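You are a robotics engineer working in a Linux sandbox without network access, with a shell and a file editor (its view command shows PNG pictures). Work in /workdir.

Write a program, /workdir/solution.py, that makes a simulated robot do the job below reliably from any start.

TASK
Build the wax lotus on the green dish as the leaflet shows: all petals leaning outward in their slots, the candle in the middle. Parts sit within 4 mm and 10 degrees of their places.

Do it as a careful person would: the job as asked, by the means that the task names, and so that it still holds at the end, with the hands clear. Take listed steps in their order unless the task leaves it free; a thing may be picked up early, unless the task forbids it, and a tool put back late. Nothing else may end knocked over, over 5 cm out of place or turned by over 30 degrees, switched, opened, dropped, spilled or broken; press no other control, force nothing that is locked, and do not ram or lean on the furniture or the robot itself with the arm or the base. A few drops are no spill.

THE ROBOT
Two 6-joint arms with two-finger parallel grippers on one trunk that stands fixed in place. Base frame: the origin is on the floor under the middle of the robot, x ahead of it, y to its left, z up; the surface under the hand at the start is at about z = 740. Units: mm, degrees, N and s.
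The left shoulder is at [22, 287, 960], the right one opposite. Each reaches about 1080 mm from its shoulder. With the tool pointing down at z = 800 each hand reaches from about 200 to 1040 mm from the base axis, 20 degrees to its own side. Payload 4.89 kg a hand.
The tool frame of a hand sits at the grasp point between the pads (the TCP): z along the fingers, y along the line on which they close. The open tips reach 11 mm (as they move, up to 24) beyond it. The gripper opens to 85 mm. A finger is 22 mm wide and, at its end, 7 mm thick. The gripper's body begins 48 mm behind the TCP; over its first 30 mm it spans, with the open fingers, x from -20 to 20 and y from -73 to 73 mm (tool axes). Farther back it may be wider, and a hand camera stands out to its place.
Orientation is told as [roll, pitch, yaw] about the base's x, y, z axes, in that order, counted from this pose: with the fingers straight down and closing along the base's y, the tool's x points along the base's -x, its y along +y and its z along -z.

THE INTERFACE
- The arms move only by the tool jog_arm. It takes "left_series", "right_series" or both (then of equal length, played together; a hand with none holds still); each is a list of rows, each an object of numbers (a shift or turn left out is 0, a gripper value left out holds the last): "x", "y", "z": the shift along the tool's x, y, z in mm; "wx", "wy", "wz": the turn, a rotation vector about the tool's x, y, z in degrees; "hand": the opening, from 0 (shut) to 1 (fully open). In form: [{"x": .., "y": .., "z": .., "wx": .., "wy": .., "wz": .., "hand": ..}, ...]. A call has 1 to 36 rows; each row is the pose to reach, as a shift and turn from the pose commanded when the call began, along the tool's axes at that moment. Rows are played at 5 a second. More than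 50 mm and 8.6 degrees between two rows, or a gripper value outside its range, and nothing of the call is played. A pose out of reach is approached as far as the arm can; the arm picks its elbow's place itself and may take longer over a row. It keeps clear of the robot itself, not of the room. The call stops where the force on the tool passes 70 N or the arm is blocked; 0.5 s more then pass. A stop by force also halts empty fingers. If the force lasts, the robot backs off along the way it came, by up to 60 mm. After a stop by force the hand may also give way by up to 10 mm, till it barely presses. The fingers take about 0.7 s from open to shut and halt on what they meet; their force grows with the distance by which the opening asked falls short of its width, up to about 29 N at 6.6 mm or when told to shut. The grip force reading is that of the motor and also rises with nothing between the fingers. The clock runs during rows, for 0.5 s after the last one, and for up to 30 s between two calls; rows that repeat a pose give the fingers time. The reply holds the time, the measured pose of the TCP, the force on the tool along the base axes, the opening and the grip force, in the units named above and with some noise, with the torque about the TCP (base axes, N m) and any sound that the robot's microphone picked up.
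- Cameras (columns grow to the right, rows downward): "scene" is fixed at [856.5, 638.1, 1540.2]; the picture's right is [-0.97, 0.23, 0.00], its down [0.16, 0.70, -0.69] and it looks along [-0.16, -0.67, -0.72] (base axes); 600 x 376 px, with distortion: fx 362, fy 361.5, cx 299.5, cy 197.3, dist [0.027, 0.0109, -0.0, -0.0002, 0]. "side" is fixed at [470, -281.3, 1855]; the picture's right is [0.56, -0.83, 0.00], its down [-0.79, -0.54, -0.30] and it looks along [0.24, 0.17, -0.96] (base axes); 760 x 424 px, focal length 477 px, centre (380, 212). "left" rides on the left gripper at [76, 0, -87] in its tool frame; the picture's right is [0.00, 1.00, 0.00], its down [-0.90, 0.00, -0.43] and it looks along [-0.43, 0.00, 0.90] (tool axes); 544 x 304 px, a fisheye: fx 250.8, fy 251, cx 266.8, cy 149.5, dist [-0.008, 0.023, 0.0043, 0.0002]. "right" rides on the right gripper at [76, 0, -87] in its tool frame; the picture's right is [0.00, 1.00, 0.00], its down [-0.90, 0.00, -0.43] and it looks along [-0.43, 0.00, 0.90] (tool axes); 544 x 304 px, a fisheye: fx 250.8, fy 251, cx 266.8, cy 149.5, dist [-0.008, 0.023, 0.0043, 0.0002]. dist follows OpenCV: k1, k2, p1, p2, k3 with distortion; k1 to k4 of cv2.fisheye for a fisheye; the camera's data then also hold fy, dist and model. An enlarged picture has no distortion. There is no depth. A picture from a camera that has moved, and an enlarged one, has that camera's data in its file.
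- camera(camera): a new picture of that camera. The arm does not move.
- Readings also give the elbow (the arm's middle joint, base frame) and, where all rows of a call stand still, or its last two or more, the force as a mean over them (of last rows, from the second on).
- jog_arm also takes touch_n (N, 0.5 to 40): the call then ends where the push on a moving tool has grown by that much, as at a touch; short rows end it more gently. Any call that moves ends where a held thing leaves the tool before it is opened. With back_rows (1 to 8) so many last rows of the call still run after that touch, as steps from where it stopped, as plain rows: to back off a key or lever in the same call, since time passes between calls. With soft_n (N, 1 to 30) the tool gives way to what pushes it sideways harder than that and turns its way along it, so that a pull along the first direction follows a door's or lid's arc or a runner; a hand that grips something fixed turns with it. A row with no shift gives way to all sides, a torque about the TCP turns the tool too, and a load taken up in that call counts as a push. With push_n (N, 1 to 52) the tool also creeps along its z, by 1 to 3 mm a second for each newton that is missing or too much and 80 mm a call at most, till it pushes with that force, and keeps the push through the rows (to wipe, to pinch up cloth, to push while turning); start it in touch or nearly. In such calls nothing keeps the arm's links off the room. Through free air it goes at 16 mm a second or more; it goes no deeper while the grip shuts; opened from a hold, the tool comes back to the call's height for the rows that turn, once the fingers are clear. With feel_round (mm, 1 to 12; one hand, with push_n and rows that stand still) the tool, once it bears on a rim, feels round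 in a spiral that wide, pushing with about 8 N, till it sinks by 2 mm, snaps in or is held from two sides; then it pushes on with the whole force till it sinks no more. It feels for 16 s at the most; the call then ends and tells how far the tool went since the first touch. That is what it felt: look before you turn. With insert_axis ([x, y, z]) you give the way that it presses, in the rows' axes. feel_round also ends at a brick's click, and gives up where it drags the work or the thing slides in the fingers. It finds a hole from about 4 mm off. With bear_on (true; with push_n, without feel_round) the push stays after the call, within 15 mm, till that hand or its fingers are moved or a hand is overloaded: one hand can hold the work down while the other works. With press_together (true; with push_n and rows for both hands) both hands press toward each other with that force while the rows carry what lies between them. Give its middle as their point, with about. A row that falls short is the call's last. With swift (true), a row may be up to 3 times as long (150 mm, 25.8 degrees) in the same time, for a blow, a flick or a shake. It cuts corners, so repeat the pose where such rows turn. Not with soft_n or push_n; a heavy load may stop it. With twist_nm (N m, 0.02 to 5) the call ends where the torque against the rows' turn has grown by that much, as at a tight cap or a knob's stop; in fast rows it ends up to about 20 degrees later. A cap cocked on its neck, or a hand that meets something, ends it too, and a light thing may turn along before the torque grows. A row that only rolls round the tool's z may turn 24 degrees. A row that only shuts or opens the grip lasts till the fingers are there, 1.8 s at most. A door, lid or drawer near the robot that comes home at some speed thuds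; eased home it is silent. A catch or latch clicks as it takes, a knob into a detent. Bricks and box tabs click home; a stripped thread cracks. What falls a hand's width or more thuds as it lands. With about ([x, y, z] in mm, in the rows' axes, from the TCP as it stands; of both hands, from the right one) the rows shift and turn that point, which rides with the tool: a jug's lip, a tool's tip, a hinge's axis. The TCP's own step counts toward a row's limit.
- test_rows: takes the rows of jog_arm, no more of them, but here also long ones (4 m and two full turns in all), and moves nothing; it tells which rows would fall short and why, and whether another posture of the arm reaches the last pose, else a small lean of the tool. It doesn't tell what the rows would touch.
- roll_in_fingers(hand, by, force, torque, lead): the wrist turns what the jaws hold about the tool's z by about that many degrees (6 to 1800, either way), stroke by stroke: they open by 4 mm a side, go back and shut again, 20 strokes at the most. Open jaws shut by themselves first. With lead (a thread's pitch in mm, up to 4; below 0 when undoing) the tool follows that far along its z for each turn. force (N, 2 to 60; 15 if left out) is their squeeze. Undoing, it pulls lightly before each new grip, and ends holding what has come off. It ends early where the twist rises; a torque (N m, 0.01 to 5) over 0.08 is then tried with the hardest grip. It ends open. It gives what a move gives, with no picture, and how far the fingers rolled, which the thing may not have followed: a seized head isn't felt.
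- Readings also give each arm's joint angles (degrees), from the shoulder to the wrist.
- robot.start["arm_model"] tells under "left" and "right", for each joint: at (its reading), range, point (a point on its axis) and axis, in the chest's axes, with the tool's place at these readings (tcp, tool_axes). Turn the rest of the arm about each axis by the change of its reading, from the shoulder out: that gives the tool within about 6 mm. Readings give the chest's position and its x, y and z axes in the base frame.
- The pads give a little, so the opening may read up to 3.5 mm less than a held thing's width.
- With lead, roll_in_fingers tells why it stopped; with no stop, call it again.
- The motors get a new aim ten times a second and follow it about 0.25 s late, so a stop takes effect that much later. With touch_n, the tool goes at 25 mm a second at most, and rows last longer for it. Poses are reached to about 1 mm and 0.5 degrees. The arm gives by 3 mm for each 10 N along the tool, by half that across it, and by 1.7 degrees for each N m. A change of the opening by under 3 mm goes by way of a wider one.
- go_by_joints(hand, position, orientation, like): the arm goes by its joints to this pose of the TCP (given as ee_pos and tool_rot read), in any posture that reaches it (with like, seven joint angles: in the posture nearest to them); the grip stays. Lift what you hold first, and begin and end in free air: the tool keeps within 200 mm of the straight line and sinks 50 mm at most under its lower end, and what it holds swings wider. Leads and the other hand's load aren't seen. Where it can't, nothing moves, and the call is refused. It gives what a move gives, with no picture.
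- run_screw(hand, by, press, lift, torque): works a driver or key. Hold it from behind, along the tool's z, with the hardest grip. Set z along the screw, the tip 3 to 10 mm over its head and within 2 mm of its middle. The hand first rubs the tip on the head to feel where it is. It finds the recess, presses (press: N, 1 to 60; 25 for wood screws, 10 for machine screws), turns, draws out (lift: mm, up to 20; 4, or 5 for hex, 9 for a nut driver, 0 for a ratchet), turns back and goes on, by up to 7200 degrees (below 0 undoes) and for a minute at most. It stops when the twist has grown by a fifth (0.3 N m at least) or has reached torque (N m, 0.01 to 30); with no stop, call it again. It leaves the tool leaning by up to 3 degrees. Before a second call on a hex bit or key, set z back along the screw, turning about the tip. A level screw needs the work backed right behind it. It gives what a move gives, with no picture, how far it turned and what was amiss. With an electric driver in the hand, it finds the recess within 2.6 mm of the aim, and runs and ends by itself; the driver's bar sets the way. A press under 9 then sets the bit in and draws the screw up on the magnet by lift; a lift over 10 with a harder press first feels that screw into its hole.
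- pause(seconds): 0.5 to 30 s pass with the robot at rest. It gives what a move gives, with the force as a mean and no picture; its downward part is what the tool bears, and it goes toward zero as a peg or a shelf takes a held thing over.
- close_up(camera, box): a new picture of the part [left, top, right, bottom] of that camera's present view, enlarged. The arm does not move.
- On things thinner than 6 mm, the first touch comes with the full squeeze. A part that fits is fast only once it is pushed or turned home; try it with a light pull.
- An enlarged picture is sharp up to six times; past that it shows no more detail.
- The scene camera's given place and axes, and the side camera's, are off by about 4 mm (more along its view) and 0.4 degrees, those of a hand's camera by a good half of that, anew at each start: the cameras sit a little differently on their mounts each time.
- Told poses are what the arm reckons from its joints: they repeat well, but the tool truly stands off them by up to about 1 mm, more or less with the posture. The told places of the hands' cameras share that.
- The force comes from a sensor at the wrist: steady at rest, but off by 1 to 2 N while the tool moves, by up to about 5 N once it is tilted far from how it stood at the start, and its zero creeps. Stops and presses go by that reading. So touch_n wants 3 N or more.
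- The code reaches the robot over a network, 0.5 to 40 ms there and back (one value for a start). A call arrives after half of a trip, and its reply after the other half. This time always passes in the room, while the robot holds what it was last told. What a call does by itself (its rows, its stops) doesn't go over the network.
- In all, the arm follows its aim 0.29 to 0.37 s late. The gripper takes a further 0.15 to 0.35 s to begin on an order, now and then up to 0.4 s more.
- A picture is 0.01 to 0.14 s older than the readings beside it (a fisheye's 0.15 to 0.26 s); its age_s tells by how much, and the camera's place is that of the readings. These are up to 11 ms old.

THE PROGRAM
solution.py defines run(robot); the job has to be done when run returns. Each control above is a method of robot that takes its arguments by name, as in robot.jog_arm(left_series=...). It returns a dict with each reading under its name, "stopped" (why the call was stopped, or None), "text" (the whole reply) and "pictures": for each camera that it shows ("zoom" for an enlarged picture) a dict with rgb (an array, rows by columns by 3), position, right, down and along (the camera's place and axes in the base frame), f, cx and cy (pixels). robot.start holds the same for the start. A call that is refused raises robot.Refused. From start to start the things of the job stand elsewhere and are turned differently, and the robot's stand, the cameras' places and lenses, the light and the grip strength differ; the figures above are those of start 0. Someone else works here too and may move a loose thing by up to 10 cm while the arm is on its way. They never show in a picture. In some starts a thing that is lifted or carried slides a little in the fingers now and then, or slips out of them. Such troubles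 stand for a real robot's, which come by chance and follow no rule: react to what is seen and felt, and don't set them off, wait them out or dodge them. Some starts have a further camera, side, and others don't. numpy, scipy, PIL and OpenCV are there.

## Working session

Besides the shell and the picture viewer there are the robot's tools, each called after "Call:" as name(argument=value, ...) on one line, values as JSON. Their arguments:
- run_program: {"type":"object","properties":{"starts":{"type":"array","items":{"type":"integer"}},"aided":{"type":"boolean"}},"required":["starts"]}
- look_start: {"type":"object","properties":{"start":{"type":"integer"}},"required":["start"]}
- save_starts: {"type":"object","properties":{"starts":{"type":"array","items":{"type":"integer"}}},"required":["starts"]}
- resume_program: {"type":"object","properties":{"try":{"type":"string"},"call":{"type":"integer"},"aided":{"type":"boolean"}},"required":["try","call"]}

Start 0 reads:
t: 0.0
left_ee_pos: [621.1, 119.2, 1063.5]
left_tool_rot: [0.0, 0.0, 0.0]
left_ft_force: [0.0, 0.0, 0.0]
left_ft_torque: [0.0, 0.0, 0.0]
left_width: 85.3
left_gripper_force: 0.1
left_joint angles: [16.0, 18.4, 0.0, 80.0, 98.5, 90.0, 16.0]
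left_elbow: [186.8, 376.0, 1363.0]
right_ee_pos: [491.6, -333.9, 1089.2]
right_tool_rot: [0.0, 0.0, 0.0]
right_ft_force: [0.0, 0.0, 0.0]
right_ft_torque: [0.0, 0.0, 0.0]
right_width: 85.3
right_gripper_force: 0.1
right_joint angles: [-6.4, -9.5, 0.0, 106.5, 97.1, 90.0, -6.4]
right_elbow: [-9.1, -404.9, 1379.0]
chest position: [-0.1, 0.0, 959.9]
chest axes: [[1.0, 0.0, 0.0], [0.0, 1.0, 0.0], [0.0, 0.0, 1.0]]
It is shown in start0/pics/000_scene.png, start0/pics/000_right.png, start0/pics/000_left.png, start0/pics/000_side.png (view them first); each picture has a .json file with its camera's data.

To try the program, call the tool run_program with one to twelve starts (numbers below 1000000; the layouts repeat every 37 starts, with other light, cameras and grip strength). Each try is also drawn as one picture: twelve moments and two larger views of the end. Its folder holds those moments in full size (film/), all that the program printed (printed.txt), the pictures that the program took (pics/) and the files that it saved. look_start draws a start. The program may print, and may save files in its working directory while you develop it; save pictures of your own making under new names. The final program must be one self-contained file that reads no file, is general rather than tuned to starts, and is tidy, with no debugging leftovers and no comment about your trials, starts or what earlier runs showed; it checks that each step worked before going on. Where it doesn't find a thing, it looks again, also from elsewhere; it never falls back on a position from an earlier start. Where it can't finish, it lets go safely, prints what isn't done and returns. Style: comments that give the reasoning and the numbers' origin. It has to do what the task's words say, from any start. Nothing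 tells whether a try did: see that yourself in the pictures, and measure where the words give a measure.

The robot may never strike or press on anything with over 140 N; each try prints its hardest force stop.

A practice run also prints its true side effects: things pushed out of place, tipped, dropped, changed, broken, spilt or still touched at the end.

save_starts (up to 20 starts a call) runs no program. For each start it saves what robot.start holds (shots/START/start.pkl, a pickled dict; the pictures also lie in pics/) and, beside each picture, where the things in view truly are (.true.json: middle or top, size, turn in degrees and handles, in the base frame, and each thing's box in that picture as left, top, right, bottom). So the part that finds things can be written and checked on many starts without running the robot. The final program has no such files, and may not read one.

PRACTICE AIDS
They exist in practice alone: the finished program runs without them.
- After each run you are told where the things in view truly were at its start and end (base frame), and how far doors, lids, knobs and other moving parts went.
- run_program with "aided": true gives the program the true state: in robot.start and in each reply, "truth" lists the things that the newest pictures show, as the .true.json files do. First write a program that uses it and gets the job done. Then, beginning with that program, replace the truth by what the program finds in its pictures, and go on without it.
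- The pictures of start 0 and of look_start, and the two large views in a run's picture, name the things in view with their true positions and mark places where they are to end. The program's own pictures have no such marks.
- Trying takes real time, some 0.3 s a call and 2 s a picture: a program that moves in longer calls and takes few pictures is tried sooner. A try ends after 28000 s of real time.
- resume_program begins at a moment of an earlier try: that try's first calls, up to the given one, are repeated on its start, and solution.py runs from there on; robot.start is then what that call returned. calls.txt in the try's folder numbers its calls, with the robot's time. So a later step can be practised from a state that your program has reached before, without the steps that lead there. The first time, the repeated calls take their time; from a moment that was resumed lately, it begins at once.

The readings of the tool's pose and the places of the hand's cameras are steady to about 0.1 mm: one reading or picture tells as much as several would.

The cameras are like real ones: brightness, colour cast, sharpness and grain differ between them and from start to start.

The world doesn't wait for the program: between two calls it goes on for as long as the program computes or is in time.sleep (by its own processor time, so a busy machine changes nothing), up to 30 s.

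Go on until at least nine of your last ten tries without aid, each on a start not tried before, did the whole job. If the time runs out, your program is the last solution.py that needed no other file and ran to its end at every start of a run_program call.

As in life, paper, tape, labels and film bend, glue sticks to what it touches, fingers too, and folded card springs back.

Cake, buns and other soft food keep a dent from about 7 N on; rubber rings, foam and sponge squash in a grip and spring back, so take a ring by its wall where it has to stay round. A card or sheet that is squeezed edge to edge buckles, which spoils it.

```bash
cd /workdir; ls -laR . | head -50; cat start0/pics/*.json
```

```text
.:
total 16
drwxr-xr-x  4 agent agent 4096 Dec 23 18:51 .
drwxr-xr-x 22 root  root  4096 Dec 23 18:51 ..
drwxr-xr-x  2 agent agent 4096 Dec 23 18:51 pics
drwxr-xr-x  3 agent agent 4096 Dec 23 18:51 start0

./pics:
total 8
drwxr-xr-x 2 agent agent 4096 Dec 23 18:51 .
drwxr-xr-x 4 agent agent 4096 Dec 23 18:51 ..

./start0:
total 12
drwxr-xr-x 3 agent agent 4096 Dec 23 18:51 .
drwxr-xr-x 4 agent agent 4096 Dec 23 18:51 ..
drwxr-xr-x 2 agent agent 4096 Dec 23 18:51 pics

./start0/pics:
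total 1340
drwxr-xr-x 2 agent agent   4096 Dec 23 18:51 .
drwxr-xr-x 3 agent agent   4096 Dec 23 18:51 ..
-rw-r--r-- 1 agent agent    267 Jan  1  1970 000_left.json
-rw-r--r-- 1 agent agent 273693 Jan  1  1970 000_left.png
-rw-r--r-- 1 agent agent    268 Jan  1  1970 000_right.json
-rw-r--r-- 1 agent agent 259173 Jan  1  1970 000_right.png
-rw-r--r-- 1 agent agent    270 Jan  1  1970 000_scene.json
-rw-r--r-- 1 agent agent 355585 Jan  1  1970 000_scene.png
-rw-r--r-- 1 agent agent    196 Jan  1  1970 000_side.json
-rw-r--r-- 1 agent agent 453320 Jan  1  1970 000_side.png
{"position": [544.8, 120.7, 1150.6], "right": [0.0008, 1.0, 0.0009], "down": [0.9023, -0.0011, 0.4313], "along": [0.4313, 0.0005, -0.9023], "f": 250.8, "cx": 266.8, "cy": 149.5, "fy": 251.0, "dist": [-0.008, 0.023, 0.0043, 0.0002], "model": "fisheye", "age_s": 0.189}{"position": [414.3, -334.2, 1175.2], "right": [0.0007, 1.0, 0.0007], "down": [0.9024, -0.0009, 0.4311], "along": [0.4311, 0.0003, -0.9024], "f": 250.8, "cx": 266.8, "cy": 149.5, "fy": 251.0, "dist": [-0.008, 0.023, 0.0043, 0.0002], "model": "fisheye", "age_s": 0.166}{"position": [856.5, 638.1, 1540.2], "right": [-0.9742, 0.2259, 0.0], "down": [0.1634, 0.7046, -0.6905], "along": [-0.156, -0.6727, -0.7233], "f": 362.0, "cx": 299.5, "cy": 197.3, "fy": 361.5, "dist": [0.027, 0.0109, -0.0, -0.0002, 0], "model": "radial", "age_s": 0.079}{"position": [470.0, -281.3, 1855.0], "right": [0.5643, -0.8256, 0.0], "down": [-0.7887, -0.5391, -0.2956], "along": [0.244, 0.1668, -0.9553], "f": 477.4, "cx": 380.0, "cy": 212.0, "age_s": 0.093}
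```

View /workdir/start0/pics/000_scene.png

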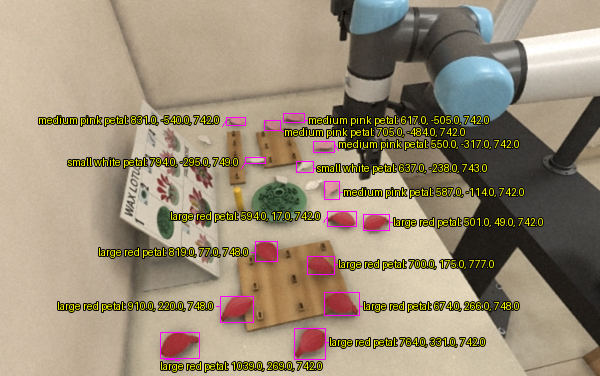

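View /workdir/start0/pics/000_right.png

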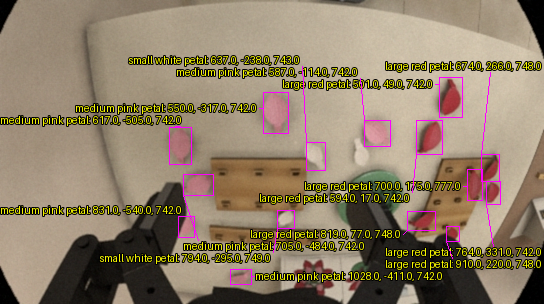

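View /workdir/start0/pics/000_left.png

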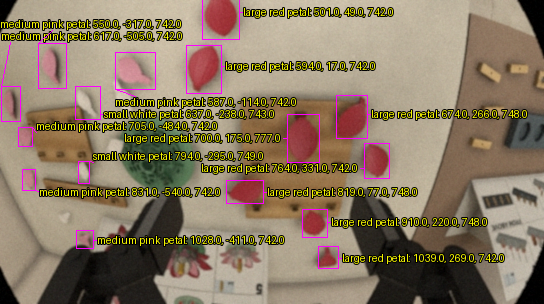

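View /workdir/start0/pics/000_side.png

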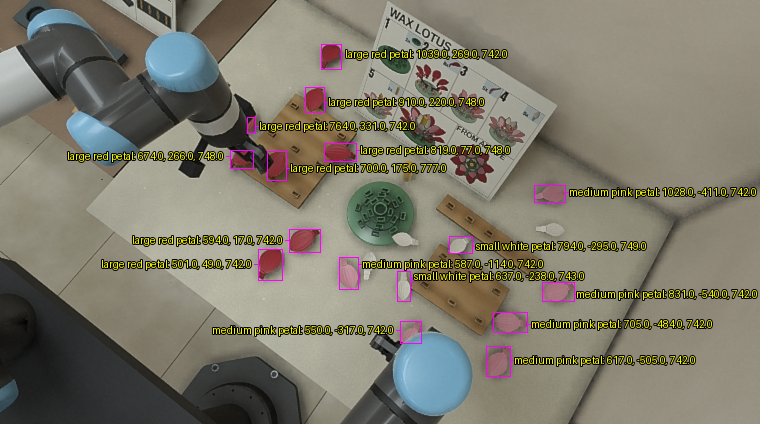

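Call:
save_starts(starts=[0,1,2,3,4,5,6,7,8,9,10,11,12,13,14,15,16,17,18,19])

```text
shots/0: start.pkl, pics/000_scene.true.json, pics/000_right.true.json, pics/000_left.true.json, pics/000_side.true.json
shots/1: start.pkl, pics/000_scene.true.json, pics/000_right.true.json, pics/000_left.true.json, pics/000_side.true.json
shots/2: start.pkl, pics/000_scene.true.json, pics/000_right.true.json, pics/000_left.true.json, pics/000_side.true.json
shots/3: start.pkl, pics/000_scene.true.json, pics/000_right.true.json, pics/000_left.true.json, pics/000_side.true.json
shots/4: start.pkl, pics/000_scene.true.json, pics/000_right.true.json, pics/000_left.true.json, pics/000_side.true.json
shots/5: start.pkl, pics/000_scene.true.json, pics/000_right.true.json, pics/000_left.true.json, pics/000_side.true.json
shots/6: start.pkl, pics/000_scene.true.json, pics/000_right.true.json, pics/000_left.true.json, pics/000_side.true.json
shots/7: start.pkl, pics/000_scene.true.json, pics/000_right.true.json, pics/000_left.true.json, pics/000_side.true.json
shots/8: start.pkl, pics/000_scene.true.json, pics/000_right.true.json, pics/000_left.true.json, pics/000_side.true.json
shots/9: start.pkl, pics/000_scene.true.json, pics/000_right.true.json, pics/000_left.true.json, pics/000_side.true.json
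shots/10: start.pkl, pics/000_scene.true.json, pics/000_right.true.json, pics/000_left.true.json, pics/000_side.true.json
shots/11: start.pkl, pics/000_scene.true.json, pics/000_right.true.json, pics/000_left.true.json, pics/000_side.true.json
shots/12: start.pkl, pics/000_scene.true.json, pics/000_right.true.json, pics/000_left.true.json, pics/000_side.true.json
shots/13: start.pkl, pics/000_scene.true.json, pics/000_right.true.json, pics/000_left.true.json, pics/000_side.true.json
shots/14: start.pkl, pics/000_scene.true.json, pics/000_right.true.json, pics/000_left.true.json, pics/000_side.true.json
shots/15: start.pkl, pics/000_scene.true.json, pics/000_right.true.json, pics/000_left.true.json, pics/000_side.true.json
shots/16: start.pkl, pics/000_scene.true.json, pics/000_right.true.json, pics/000_left.true.json, pics/000_side.true.json
shots/17: start.pkl, pics/000_scene.true.json, pics/000_right.true.json, pics/000_left.true.json, pics/000_side.true.json
shots/18: start.pkl, pics/000_scene.true.json, pics/000_right.true.json, pics/000_left.true.json, pics/000_side.true.json
shots/19: start.pkl, pics/000_scene.true.json, pics/000_right.true.json, pics/000_left.true.json, pics/000_side.true.json
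```

Call:
look_start(start=1)

```text
t: 0.0
left_ee_pos: [599.5, 153.5, 1018.6]
left_tool_rot: [0.1, -0.1, -0.1]
left_ft_force: [0.0, 0.0, 0.0]
left_ft_torque: [0.0, 0.0, 0.0]
left_width: 85.3
left_gripper_force: 0.2
left_joint angles: [13.5, 15.0, 0.0, 91.2, 106.3, 90.1, 13.4]
left_elbow: [165.9, 386.9, 1370.2]
right_ee_pos: [509.9, -232.4, 1085.1]
right_tool_rot: [0.0, 0.0, 0.0]
right_ft_force: [0.0, 0.0, 0.0]
right_ft_torque: [0.0, 0.0, 0.0]
right_width: 85.3
right_gripper_force: 0.1
right_joint angles: [6.7, -2.6, 0.0, 101.0, 98.5, 90.0, 6.7]
right_elbow: [39.9, -414.9, 1384.8]
chest position: [0.0, -0.1, 959.9]
chest axes: [[1.0, -0.0002, 0.0], [0.0002, 1.0, 0.0], [0.0, 0.0, 1.0]]
pictures: runs/002_start1/pics/000_scene.png, runs/002_start1/pics/000_right.png, runs/002_start1/pics/000_left.png, runs/002_start1/pics/000_side.png
```

```bash
cd /workdir; ls shots/0 shots/0/pics; cat shots/0/pics/000_side.true.json; python3 -c "
import pickle
s=pickle.load(open('shots/0/start.pkl','rb'))
for k,v in s.items():
    if k!='pictures': print(k,v)
print({k:{kk:(vv if kk!='rgb' else vv.shape) for kk,vv in v.items()} for k,v in s['pictures'].items()})
"; nproc; free -g; python3 -V; pip list 2>/dev/null
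```

```text
shots/0:
pics
start.pkl

shots/0/pics:
000_left.json
000_left.png
000_left.true.json
000_right.json
000_right.png
000_right.true.json
000_scene.json
000_scene.png
000_scene.true.json
000_side.json
000_side.png
000_side.true.json
{"time_s": 0.0, "things": [{"name": "large red petal", "centre": [700.0, 175.0, 777.0], "size": [50.0, 63.0, 55.0], "yaw": -90.0, "tilt": 5, "foot_top_z": [747.0, 808.0], "box": [267, 151, 286, 180]}, {"name": "large red petal", "centre": [501.0, 49.0, 742.0], "size": [50.0, 63.0, 55.0], "yaw": -85.0, "tilt": 42, "foot_top_z": [701.0, 784.0], "box": [258, 249, 282, 280]}, {"name": "large red petal", "centre": [594.0, 17.0, 742.0], "size": [50.0, 63.0, 55.0], "yaw": 68.0, "tilt": 42, "foot_top_z": [701.0, 784.0], "box": [289, 229, 320, 252]}, {"name": "large red petal", "centre": [764.0, 331.0, 742.0], "size": [50.0, 63.0, 55.0], "yaw": 116.0, "tilt": 42, "foot_top_z": [701.0, 784.0], "box": [247, 117, 255, 133]}, {"name": "large red petal", "centre": [819.0, 77.0, 748.0], "size": [50.0, 63.0, 55.0], "yaw": 28.0, "tilt": 34, "foot_top_z": [708.0, 789.0], "box": [324, 143, 356, 161]}, {"name": "large red petal", "centre": [1039.0, 269.0, 742.0], "size": [50.0, 63.0, 55.0], "yaw": -84.0, "tilt": 42, "foot_top_z": [701.0, 784.0], "box": [321, 44, 341, 69]}, {"name": "large red petal", "centre": [910.0, 220.0, 748.0], "size": [50.0, 63.0, 55.0], "yaw": 107.0, "tilt": 34, "foot_top_z": [708.0, 789.0], "box": [305, 87, 324, 112]}, {"name": "large red petal", "centre": [674.0, 266.0, 748.0], "size": [50.0, 63.0, 55.0], "yaw": -121.0, "tilt": 34, "foot_top_z": [707.0, 789.0], "box": [230, 150, 253, 168]}, {"name": "medium pink petal", "centre": [1028.0, -411.0, 742.0], "size": [44.0, 41.0, 69.0], "yaw": -136.0, "tilt": 62, "foot_top_z": [708.0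, 777.0], "box": [534, 185, 565, 202]}, {"name": "medium pink petal", "centre": [617.0, -505.0, 742.0], "size": [44.0, 41.0, 69.0], "yaw": 83.0, "tilt": 62, "foot_top_z": [708.0, 777.0], "box": [486, 346, 510, 376]}, {"name": "medium pink petal", "centre": [831.0, -540.0, 742.0], "size": [44.0, 41.0, 69.0], "yaw": 52.0, "tilt": 62, "foot_top_z": [708.0, 777.0], "box": [542, 282, 574, 301]}, {"name": "medium pink petal", "centre": [587.0, -114.0, 742.0], "size": [44.0, 41.0, 69.0], "yaw": 144.0, "tilt": 62, "foot_top_z": [708.0, 777.0], "box": [339, 257, 358, 289]}, {"name": "medium pink petal", "centre": [550.0, -317.0, 742.0], "size": [44.0, 41.0, 69.0], "yaw": 98.0, "tilt": 62, "foot_top_z": [708.0, 777.0], "box": [400, 321, 421, 343]}, {"name": "medium pink petal", "centre": [705.0, -484.0, 742.0], "size": [44.0, 41.0, 69.0], "yaw": 29.0, "tilt": 62, "foot_top_z": [708.0, 777.0], "box": [493, 312, 527, 332]}, {"name": "small white petal", "centre": [637.0, -238.0, 743.0], "size": [32.0, 17.0, 67.0], "yaw": 122.0, "tilt": 80, "foot_top_z": [728.0, 757.0], "box": [397, 271, 410, 301]}, {"name": "small white petal", "centre": [794.0, -295.0, 749.0], "size": [32.0, 17.0, 67.0], "yaw": 69.0, "tilt": 68, "foot_top_z": [729.0, 770.0], "box": [449, 236, 472, 253]}]}stopped None
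text t: 0.0
left_ee_pos: [621.1, 119.2, 1063.5]
left_tool_rot: [0.0, 0.0, 0.0]
left_ft_force: [0.0, 0.0, 0.0]
left_ft_torque: [0.0, 0.0, 0.0]
left_width: 85.3
left_gripper_force: 0.1
left_joint angles: [16.0, 18.4, 0.0, 80.0, 98.5, 90.0, 16.0]
left_elbow: [186.8, 376.0, 1363.0]
right_ee_pos: [491.6, -333.9, 1089.2]
right_tool_rot: [0.0, 0.0, 0.0]
right_ft_force: [0.0, 0.0, 0.0]
right_ft_torque: [0.0, 0.0, 0.0]
right_width: 85.3
right_gripper_force: 0.1
right_joint angles: [-6.4, -9.5, 0.0, 106.5, 97.1, 90.0, -6.4]
right_elbow: [-9.1, -404.9, 1379.0]
chest position: [-0.1, 0.0, 959.9]
chest axes: [[1.0, 0.0, 0.0], [0.0, 1.0, 0.0], [0.0, 0.0, 1.0]]
t 0.0
left_ee_pos [621.1, 119.2, 1063.5]
left_tool_rot [0.0, 0.0, 0.0]
left_ft_force [0.0, 0.0, 0.0]
left_ft_torque [0.0, 0.0, 0.0]
left_width 85.3
left_gripper_force 0.1
left_joint angles [16.0, 18.4, 0.0, 80.0, 98.5, 90.0, 16.0]
left_elbow [186.8, 376.0, 1363.0]
right_ee_pos [491.6, -333.9, 1089.2]
right_tool_rot [0.0, 0.0, 0.0]
right_ft_force [0.0, 0.0, 0.0]
right_ft_torque [0.0, 0.0, 0.0]
right_width 85.3
right_gripper_force 0.1
right_joint angles [-6.4, -9.5, 0.0, 106.5, 97.1, 90.0, -6.4]
right_elbow [-9.1, -404.9, 1379.0]
chest position [-0.1, 0.0, 959.9]
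chest axes [[1.0, 0.0, 0.0], [0.0, 1.0, 0.0], [0.0, 0.0, 1.0]]
arm_model {'left': {'at': [16.03, 18.44, 0.0, 79.99, 98.47, 90.0, 16.02], 'range': [[-170.0, 170.0], [-95.0, 112.0], [0.0, 0.0], [2.0, 164.0], [-66.0, 273.0], [-170.0, 170.0], [-175.0, 175.0]], 'point': [[60.0, 420.0, 0.0], [21.9, 287.4, 0.0], [21.9, 287.4, 0.0], [187.3, 376.1, 403.2], [560.0, 269.1, 345.7], [524.9, 147.0, 345.7], [621.1, 119.4, 245.7]], 'axis': [[0.0, 0.0, -1.0], [0.2761, 0.9611, 0.0], [0.0, 0.0, 0.0], [0.2761, 0.9611, 0.0], [-0.2761, -0.9611, 0.0], [0.9611, -0.2761, 0.0006], [-0.0005, 0.0002, 1.0]], 'slides': [False, False, False, False, False, False, False], 'tcp': [621.2, 119.3, 103.7], 'tool_axes': [[-1.0, 0.0001, -0.0005], [0.0001, 1.0, -0.0002], [0.0005, -0.0002, -1.0]]}, 'right': {'at': [-6.42, -9.46, 0.0, 106.5, 97.06, 90.02, -6.42], 'range': [[-170.0, 170.0], [-95.0, 112.0], [0.0, 0.0], [2.0, 164.0], [-66.0, 273.0], [-170.0, 170.0], [-175.0, 175.0]], 'point': [[60.0, -420.0, 0.0], [75.4, -282.9, 0.0], [75.4, -282.9, 0.0], [-8.6, -405.2, 419.2], [378.0, -448.7, 371.2], [392.2, -322.5, 371.2], [491.6, -333.8, 271.2]], 'axis': [[0.0, 0.0, 1.0], [0.1118, 0.9937, 0.0], [0.0, 0.0, 0.0], [0.1118, 0.9937, 0.0], [-0.1118, -0.9937, 0.0], [-0.9937, 0.1118, -0.0004], [0.0003, -0.0004, -1.0]], 'slides': [False, False, False, False, False, False, False], 'tcp': [491.6, -333.8, 129.2], 'tool_axes': [[-1.0, 0.0, -0.0003], [0.0, 1.0, -0.0004], [0.0003, -0.0004, -1.0]]}}
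{'scene': {'position': array([ 856.5,  638.1, 1540.2]), 'right': array([-0.9742,  0.2259,  0.    ]), 'down': array([ 0.1634,  0.7046, -0.6905]), 'along': array([-0.156 , -0.6727, -0.7233]), 'f': 362.0, 'cx': 299.5, 'cy': 197.3, 'fy': 361.5, 'dist': array([ 0.027 ,  0.0109, -0.    , -0.0002,  0.    ]), 'model': 'radial', 'age_s': 0.079, 'rgb': (376, 600, 3)}, 'right': {'position': array([ 414.3, -334.2, 1175.2]), 'right': array([7.e-04, 1.e+00, 7.e-04]), 'down': array([ 9.024e-01, -9.000e-04,  4.311e-01]), 'along': array([ 4.311e-01,  3.000e-04, -9.024e-01]), 'f': 250.8, 'cx': 266.8, 'cy': 149.5, 'fy': 251.0, 'dist': array([-0.008 ,  0.023 ,  0.0043,  0.0002]), 'model': 'fisheye', 'age_s': 0.166, 'rgb': (304, 544, 3)}, 'left': {'position': array([ 544.8,  120.7, 1150.6]), 'right': array([8.e-04, 1.e+00, 9.e-04]), 'down': array([ 0.9023, -0.0011,  0.4313]), 'along': array([ 4.313e-01,  5.000e-04, -9.023e-01]), 'f': 250.8, 'cx': 266.8, 'cy': 149.5, 'fy': 251.0, 'dist': array([-0.008 ,  0.023 ,  0.0043,  0.0002]), 'model': 'fisheye', 'age_s': 0.189, 'rgb': (304, 544, 3)}, 'side': {'position': array([ 470. , -281.3, 1855. ]), 'right': array([ 0.5643, -0.8256,  0.    ]), 'down': array([-0.7887, -0.5391, -0.2956]), 'along': array([ 0.244 ,  0.1668, -0.9553]), 'f': 477.4, 'cx': 380.0, 'cy': 212.0, 'age_s': 0.093, 'rgb': (424, 760, 3)}}
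2
               total        used        free      shared  buff/cache   available
Mem:               3           0           3           0           0           3
Swap:              0           0           0
Python 3.13.15
```

View /workdir/runs/002_start1/pics/000_side.png

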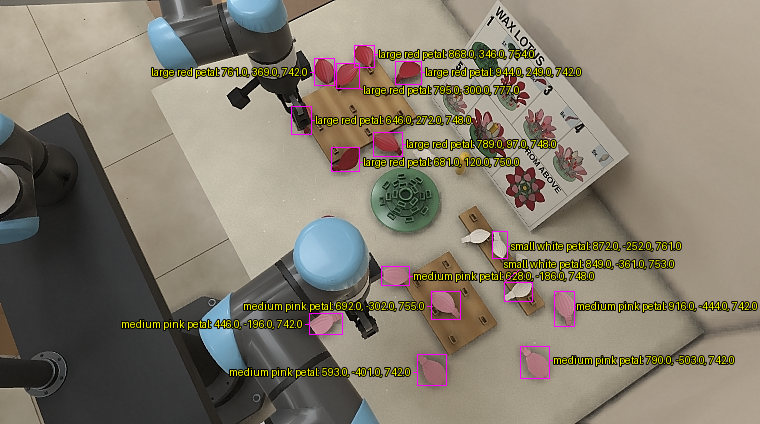

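View /workdir/shots/0/pics/000_side.png

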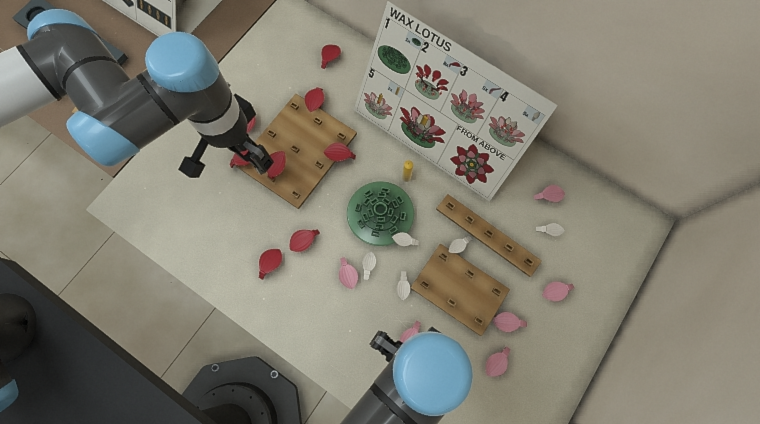

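```bash
cd /workdir; mkdir -p tmp; cat > tmp/mont.py <<'E'
import sys
from PIL import Image, ImageDraw
def mont(files,out,cols,scale=1,labels=None):
    ims=[Image.open(f).convert('RGB') for f in files]
    w=max(i.width for i in ims);h=max(i.height for i in ims)
    w=int(w*scale);h=int(h*scale)
    rows=(len(ims)+cols-1)//cols
    M=Image.new('RGB',(w*cols,h*rows))
    for k,i in enumerate(ims):
        i=i.resize((int(i.width*scale),int(i.height*scale)),Image.LANCZOS)
        ImageDraw.Draw(i).text((3,3),labels[k] if labels else files[k][-30:],fill=(255,255,0))
        M.paste(i,((k%cols)*w,(k//cols)*h))
    M.save(out)
if __name__=='__main__':
    mont(sys.argv[4:],sys.argv[1],int(sys.argv[2]),float(sys.argv[3]))
E
python3 tmp/mont.py tmp/m1.png 2 1 shots/{2,3,4,5,6,7}/pics/000_side.png
python3 tmp/mont.py tmp/m2.png 2 1 shots/{8,9,10,11,12,13}/pics/000_side.png
python3 tmp/mont.py tmp/m3.png 2 1 shots/{14,15,16,17,18,19}/pics/000_side.png
```

```text
(no output)
```

View /workdir/tmp/m1.png

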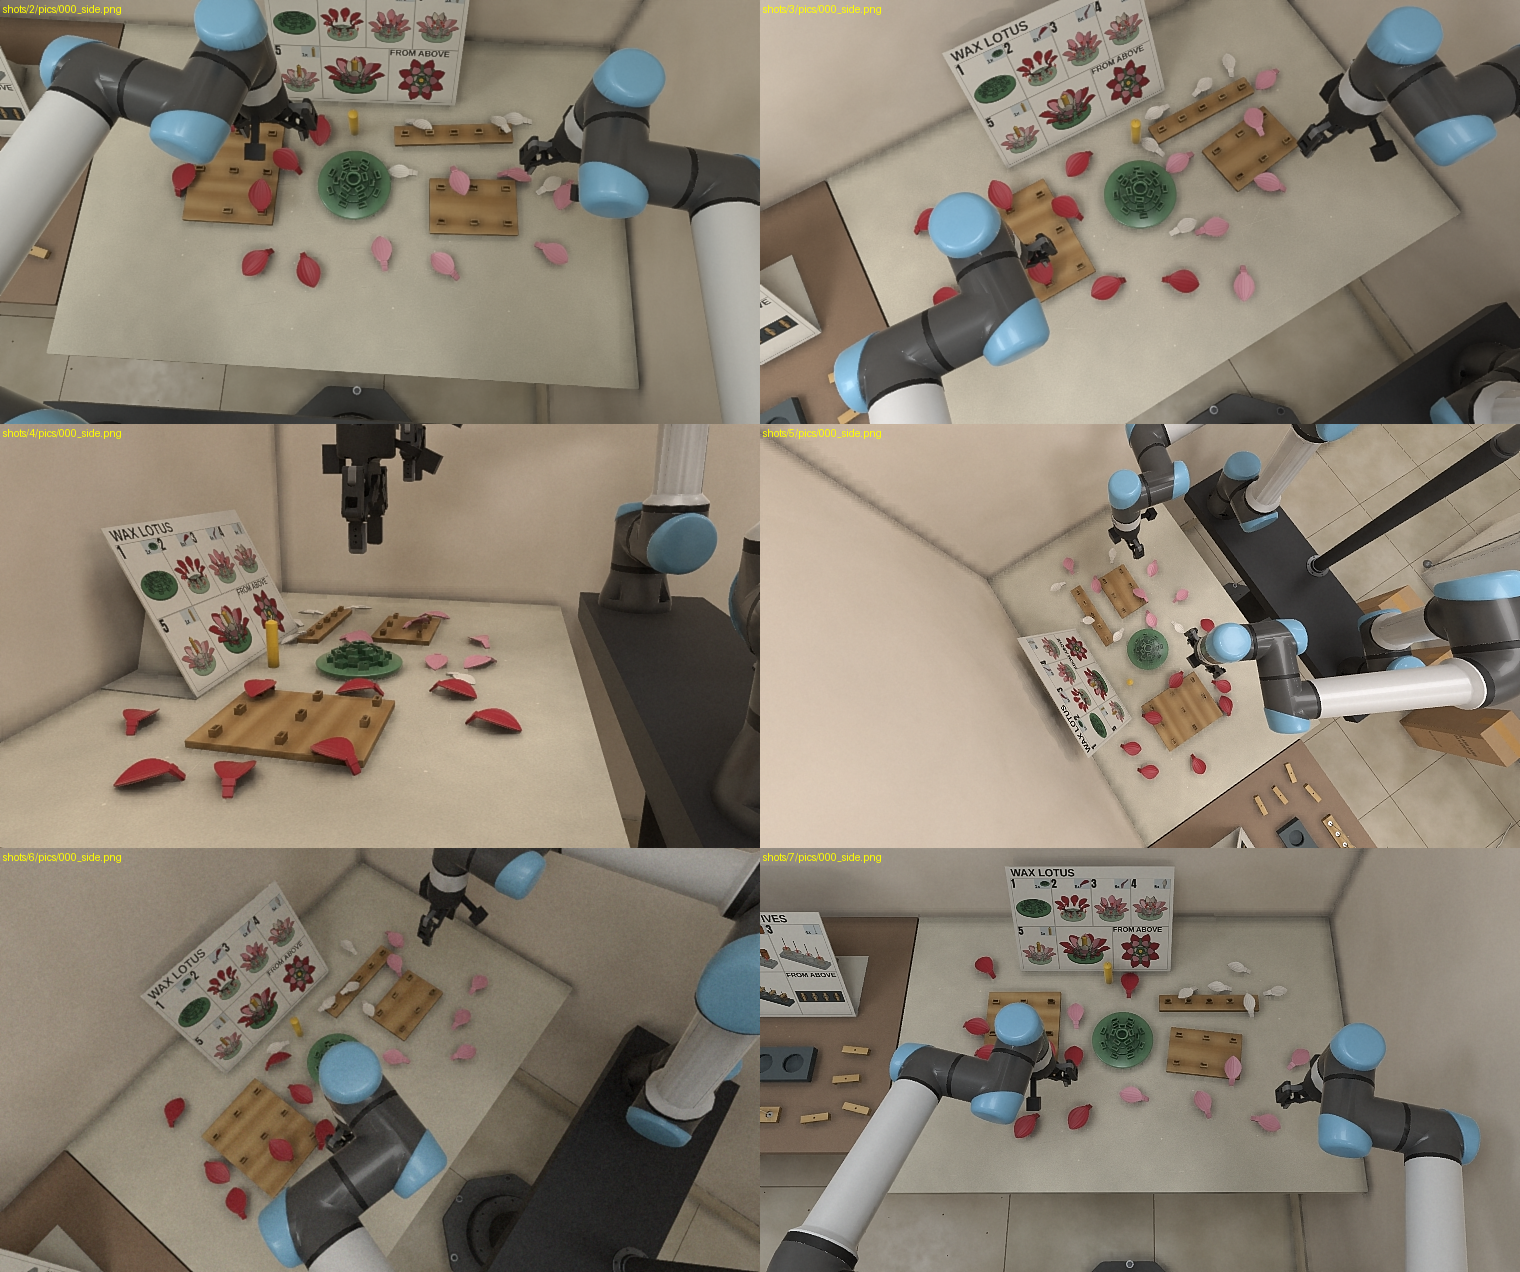

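View /workdir/tmp/m2.png

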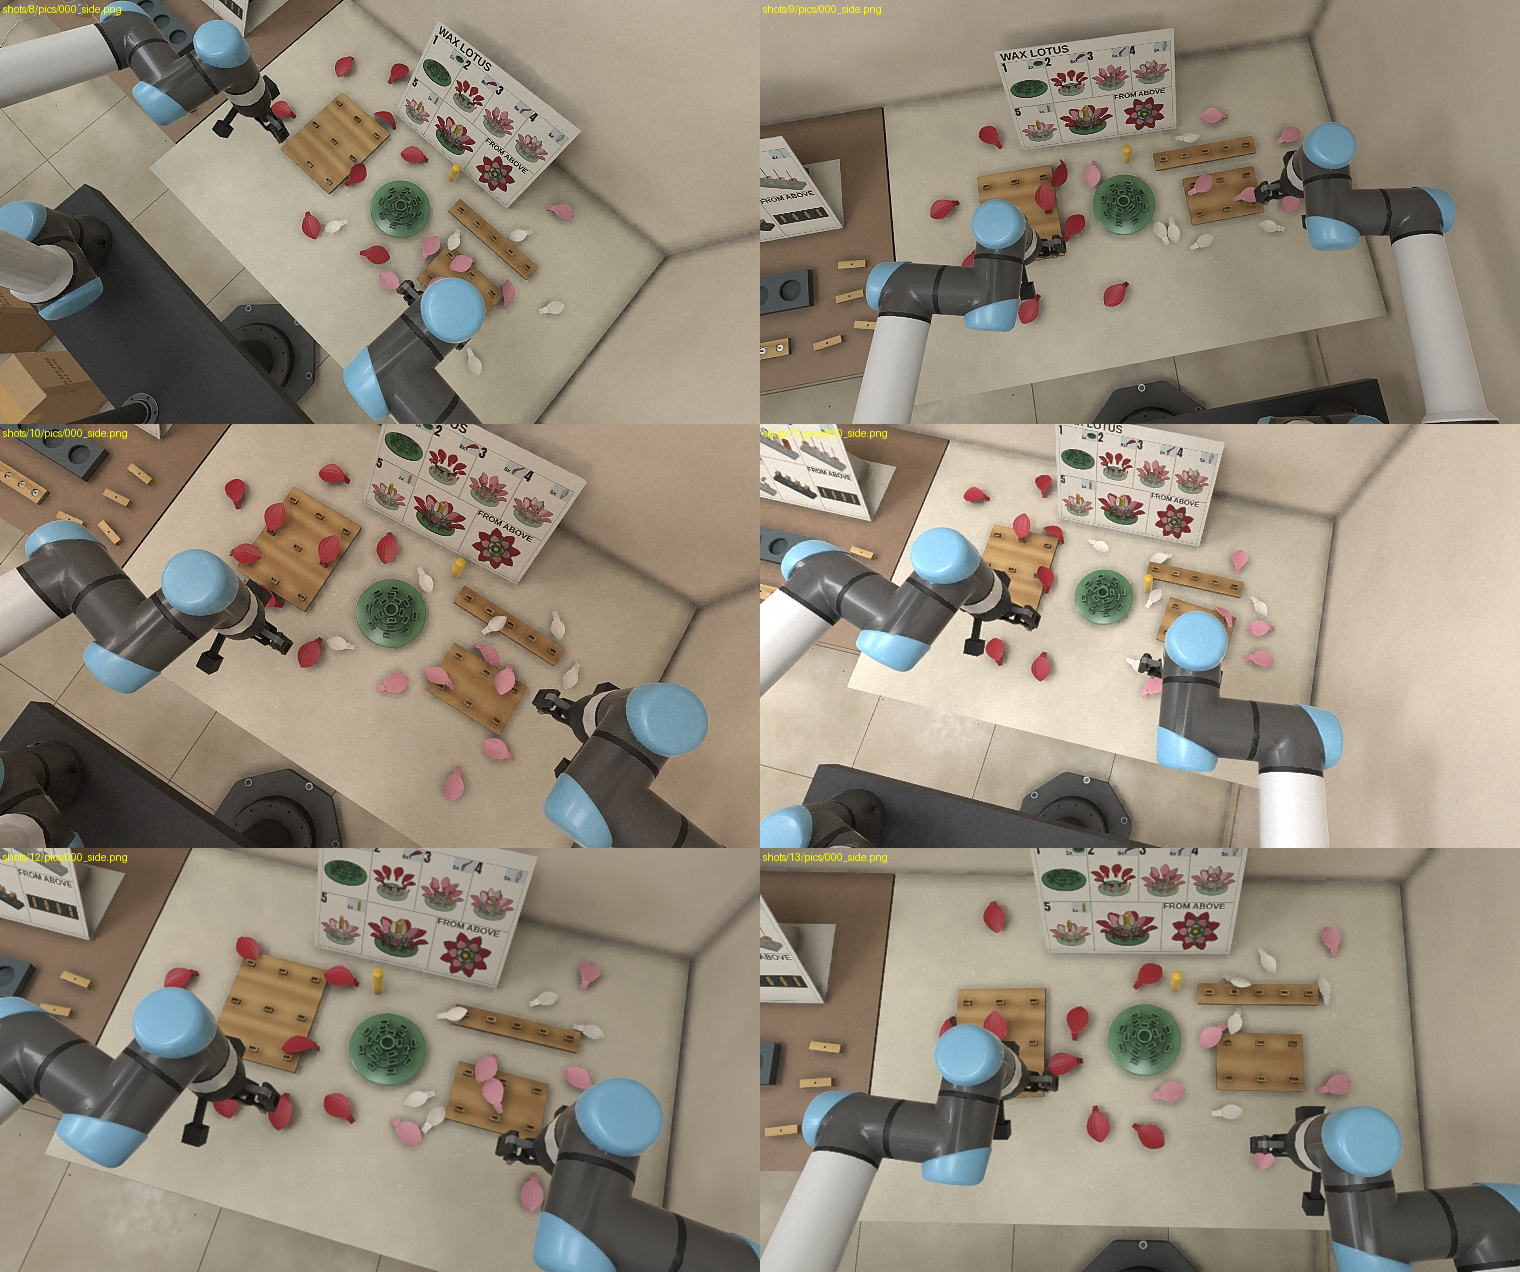

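View /workdir/tmp/m3.png

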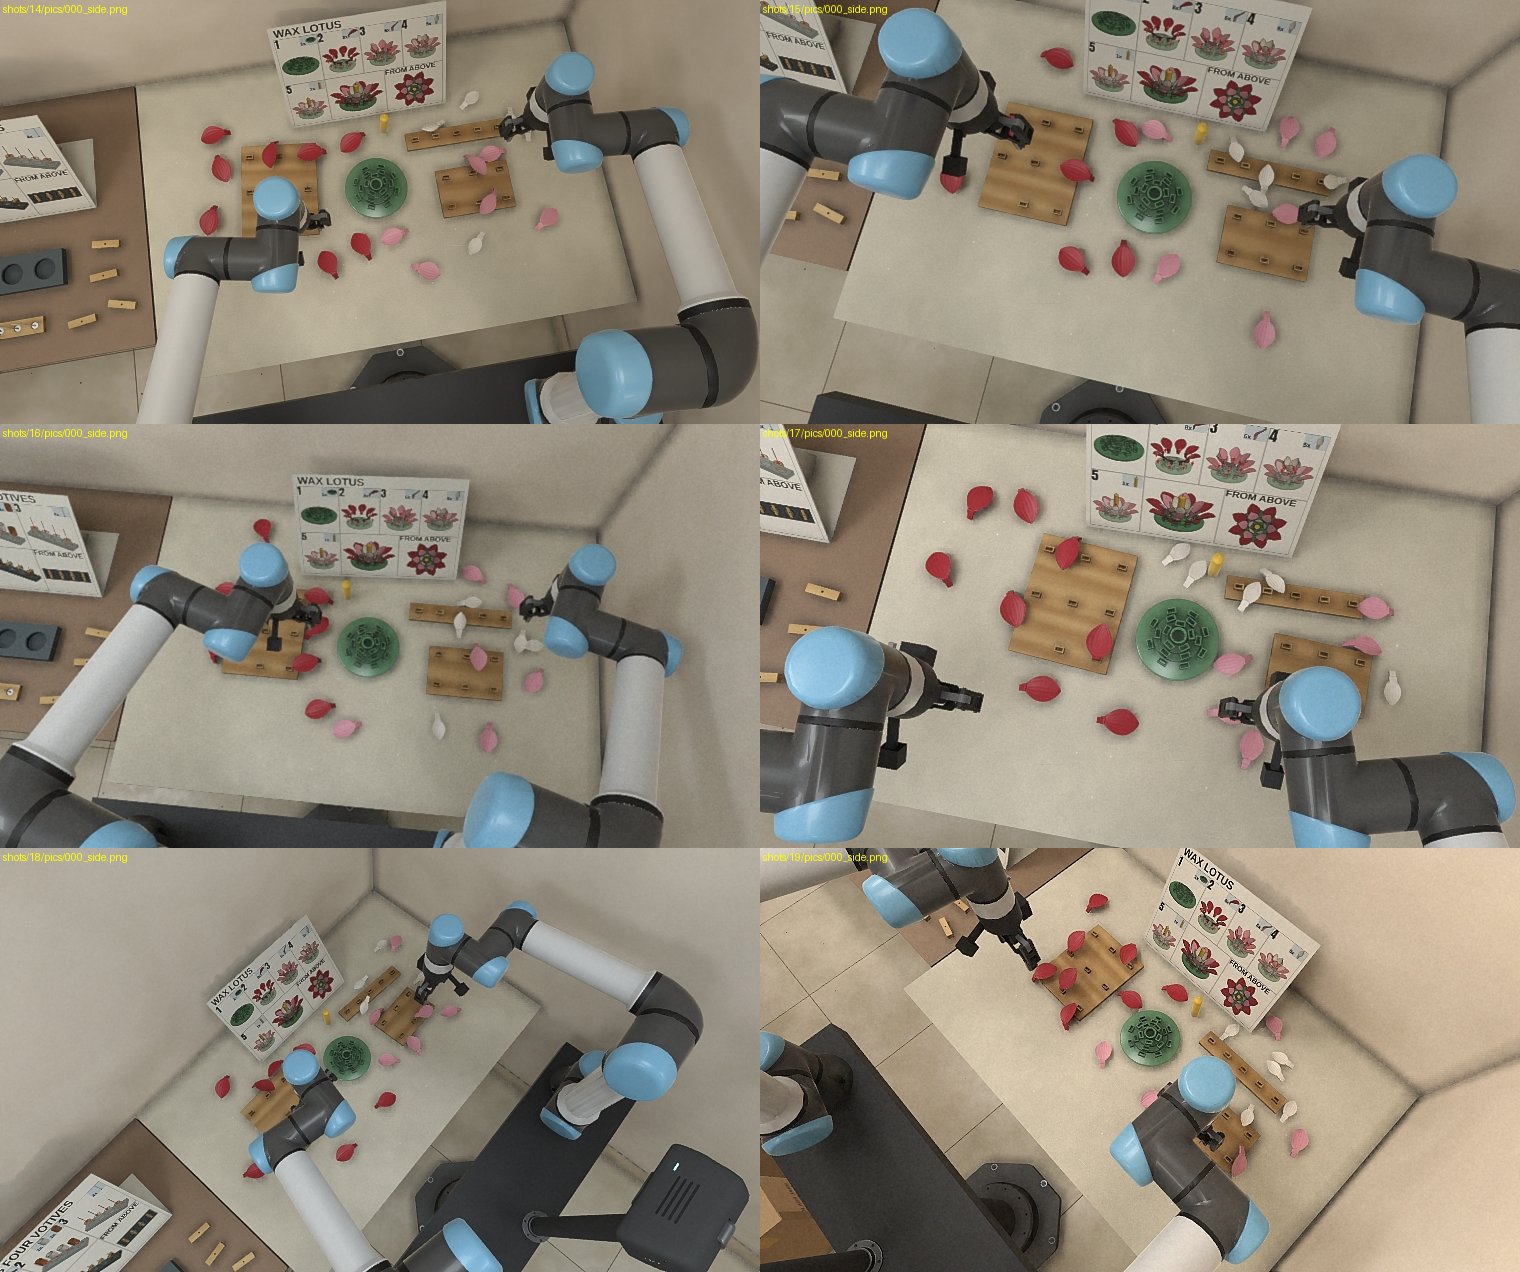

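```bash
cd /workdir; python3 -c "
import json,glob,collections
names=collections.Counter()
ex={}
for f in sorted(glob.glob('shots/*/pics/*.true.json')):
    d=json.load(open(f))
    for t in d['things']:
        names[t['name']]+=1; ex.setdefault(t['name'],t)
    if set(d)-{'time_s','things'}: print(d.keys())
print(names)
for e in ex.values(): print(e)
for s in range(20):
    T={}
    for f in glob.glob(f'shots/{s}/pics/*.true.json'):
        for t in json.load(open(f))['things']: T[(t['name'],tuple(t.get('centre',t.get('top'))))]=t
    print(s,len(T),[(k[0].split()[-2][0],int(k[1][2]),t.get('tilt')) for k,t in T.items() if 'petal' in k[0]])
"; python3 -c "
import numpy,scipy,cv2,PIL;print(numpy.__version__,scipy.__version__,cv2.__version__,PIL.__version__)"; python3 -c "import matplotlib; print(matplotlib.__version__)"; python3 -c "import mujoco"; which gcc g++ cc
```

```text
Counter({'large red petal': 640, 'medium pink petal': 480, 'small white petal': 160})
{'name': 'large red petal', 'centre': [700.0, 175.0, 777.0], 'size': [50.0, 63.0, 55.0], 'yaw': -90.0, 'tilt': 5, 'foot_top_z': [747.0, 808.0], 'box': [287, 114, 319, 162]}
{'name': 'medium pink petal', 'centre': [1028.0, -411.0, 742.0], 'size': [44.0, 41.0, 69.0], 'yaw': -136.0, 'tilt': 62, 'foot_top_z': [708.0, 777.0], 'box': [76, 230, 93, 248]}
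{'name': 'small white petal', 'centre': [637.0, -238.0, 743.0], 'size': [32.0, 17.0, 67.0], 'yaw': 122.0, 'tilt': 80, 'foot_top_z': [728.0, 757.0], 'box': [75, 86, 100, 119]}
0 16 [('r', 777, 5), ('r', 742, 42), ('r', 742, 42), ('r', 742, 42), ('r', 748, 34), ('r', 742, 42), ('r', 748, 34), ('r', 748, 34), ('p', 742, 62), ('p', 742, 62), ('p', 742, 62), ('p', 742, 62), ('p', 742, 62), ('p', 742, 62), ('w', 743, 80), ('w', 749, 68)]
1 16 [('r', 748, 34), ('r', 742, 42), ('r', 777, 5), ('r', 748, 34), ('r', 742, 42), ('r', 754, 25), ('r', 742, 42), ('r', 750, 59), ('p', 742, 62), ('p', 755, 62), ('p', 742, 62), ('p', 748, 53), ('p', 742, 62), ('p', 742, 62), ('w', 761, 90), ('w', 753, 74)]
2 16 [('r', 742, 42), ('r', 777, 5), ('r', 742, 42), ('r', 742, 42), ('r', 748, 34), ('r', 748, 34), ('r', 748, 34), ('r', 742, 42), ('p', 749, 53), ('p', 742, 62), ('p', 742, 62), ('p', 744, 67), ('p', 742, 62), ('p', 743, 65), ('w', 753, 65), ('w', 743, 80)]
3 16 [('r', 777, 5), ('r', 742, 42), ('r', 742, 42), ('r', 742, 42), ('r', 742, 42), ('r', 742, 42), ('r', 777, 5), ('r', 748, 34), ('p', 754, 66), ('p', 748, 53), ('p', 742, 62), ('p', 742, 62), ('p', 742, 62), ('p', 742, 62), ('w', 743, 80), ('w', 743, 80)]
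4 16 [('r', 748, 34), ('r', 742, 42), ('r', 742, 42), ('r', 742, 42), ('r', 742, 42), ('r', 742, 42), ('r', 755, 31), ('r', 742, 42), ('p', 742, 62), ('p', 742, 62), ('p', 742, 62), ('p', 742, 62), ('p', 744, 67), ('p', 756, 67), ('w', 743, 80), ('w', 750, 92)]
5 16 [('r', 742, 42), ('r', 742, 42), ('r', 748, 34), ('r', 742, 42), ('r', 742, 42), ('r', 742, 42), ('r', 748, 34), ('r', 742, 42), ('p', 742, 62), ('p', 756, 67), ('p', 743, 64), ('p', 742, 62), ('p', 742, 62), ('p', 742, 62), ('w', 743, 80), ('w', 743, 80)]
6 16 [('r', 777, 5), ('r', 742, 42), ('r', 744, 43), ('r', 742, 42), ('r', 743, 52), ('r', 742, 42), ('r', 742, 42), ('r', 742, 42), ('p', 748, 53), ('p', 742, 62), ('p', 742, 62), ('p', 742, 62), ('p', 742, 62), ('p', 742, 62), ('w', 763, 94), ('w', 743, 80)]
7 16 [('r', 742, 42), ('r', 777, 5), ('r', 748, 34), ('r', 742, 42), ('r', 742, 42), ('r', 748, 34), ('r', 742, 42), ('r', 742, 42), ('p', 742, 62), ('p', 759, 36), ('p', 742, 62), ('p', 742, 62), ('p', 742, 62), ('p', 742, 62), ('w', 743, 80), ('w', 743, 80)]
8 16 [('r', 742, 42), ('r', 742, 42), ('r', 743, 52), ('r', 742, 42), ('r', 743, 52), ('r', 742, 42), ('r', 742, 42), ('r', 742, 42), ('p', 742, 62), ('p', 744, 67), ('p', 748, 53), ('p', 750, 54), ('p', 742, 62), ('p', 742, 62), ('w', 743, 80), ('w', 743, 80)]
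9 16 [('r', 742, 42), ('r', 742, 42), ('r', 742, 42), ('r', 742, 42), ('r', 777, 5), ('r', 742, 42), ('r', 742, 42), ('r', 751, 60), ('p', 742, 62), ('p', 742, 62), ('p', 755, 63), ('p', 742, 62), ('p', 742, 62), ('p', 756, 67), ('w', 743, 80), ('w', 745, 106)]
10 16 [('r', 743, 52), ('r', 742, 42), ('r', 777, 5), ('r', 748, 34), ('r', 777, 5), ('r', 742, 42), ('r', 742, 42), ('r', 742, 42), ('p', 755, 68), ('p', 742, 62), ('p', 742, 62), ('p', 744, 67), ('p', 750, 54), ('p', 742, 62), ('w', 743, 80), ('w', 743, 80)]
11 16 [('r', 742, 42), ('r', 751, 44), ('r', 742, 42), ('r', 742, 42), ('r', 743, 52), ('r', 742, 42), ('r', 777, 5), ('r', 742, 42), ('p', 742, 62), ('p', 742, 62), ('p', 742, 62), ('p', 742, 62), ('p', 742, 62), ('p', 756, 88), ('w', 743, 80), ('w', 743, 80)]
12 16 [('r', 742, 42), ('r', 742, 42), ('r', 742, 42), ('r', 742, 42), ('r', 749, 42), ('r', 748, 34), ('r', 742, 42), ('r', 748, 34), ('p', 756, 67), ('p', 742, 62), ('p', 742, 62), ('p', 742, 62), ('p', 748, 53), ('p', 742, 62), ('w', 743, 80), ('w', 743, 80)]
13 16 [('r', 742, 42), ('r', 742, 42), ('r', 742, 42), ('r', 777, 5), ('r', 742, 42), ('r', 742, 42), ('r', 743, 52), ('r', 742, 42), ('p', 742, 62), ('p', 742, 62), ('p', 742, 62), ('p', 742, 62), ('p', 746, 68), ('p', 742, 62), ('w', 744, 81), ('w', 743, 80)]
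14 16 [('r', 750, 43), ('r', 742, 42), ('r', 742, 42), ('r', 742, 42), ('r', 742, 42), ('r', 742, 42), ('r', 754, 25), ('r', 742, 42), ('p', 742, 62), ('p', 756, 68), ('p', 742, 62), ('p', 742, 62), ('p', 751, 54), ('p', 742, 62), ('w', 743, 80), ('w', 743, 80)]
15 16 [('r', 742, 42), ('r', 742, 42), ('r', 749, 36), ('r', 742, 42), ('r', 754, 25), ('r', 742, 42), ('r', 742, 42), ('r', 742, 42), ('p', 742, 62), ('p', 742, 62), ('p', 742, 62), ('p', 748, 53), ('p', 742, 62), ('p', 742, 62), ('w', 743, 80), ('w', 743, 80)]
16 16 [('r', 754, 25), ('r', 754, 25), ('r', 742, 42), ('r', 742, 42), ('r', 742, 42), ('r', 743, 52), ('r', 742, 42), ('r', 748, 34), ('p', 742, 62), ('p', 742, 62), ('p', 742, 62), ('p', 742, 62), ('p', 748, 53), ('p', 742, 62), ('w', 743, 80), ('w', 755, 76)]
17 16 [('r', 742, 42), ('r', 777, 5), ('r', 742, 42), ('r', 742, 42), ('r', 748, 34), ('r', 749, 37), ('r', 742, 42), ('r', 742, 42), ('p', 744, 67), ('p', 742, 62), ('p', 742, 62), ('p', 742, 62), ('p', 744, 67), ('p', 748, 53), ('w', 743, 80), ('w', 753, 74)]
18 16 [('r', 742, 42), ('r', 742, 42), ('r', 742, 42), ('r', 742, 42), ('r', 748, 34), ('r', 742, 42), ('r', 749, 42), ('r', 743, 52), ('p', 742, 62), ('p', 748, 53), ('p', 756, 68), ('p', 744, 67), ('p', 742, 62), ('p', 742, 62), ('w', 743, 80), ('w', 743, 80)]
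19 16 [('r', 777, 5), ('r', 748, 34), ('r', 777, 5), ('r', 742, 42), ('r', 749, 42), ('r', 742, 42), ('r', 748, 34), ('r', 742, 42), ('p', 742, 62), ('p', 742, 62), ('p', 750, 78), ('p', 742, 62), ('p', 742, 62), ('p', 742, 62), ('w', 750, 66), ('w', 743, 80)]
2.3.5 1.16.1 4.12.0 12.3.0Traceback (most recent call last):
  File "<string>", line 1, in <module>
    import matplotlib; print(matplotlib.__version__)
    ^^^^^^^^^^^^^^^^^
ModuleNotFoundError: No module named 'matplotlib'
which: no gcc in (/usr/local/sbin:/usr/local/bin:/usr/sbin:/usr/bin:/sbin:/bin)
which: no g++ in (/usr/local/sbin:/usr/local/bin:/usr/sbin:/usr/bin:/sbin:/bin)
which: no cc in (/usr/local/sbin:/usr/local/bin:/usr/sbin:/usr/bin:/sbin:/bin)
```

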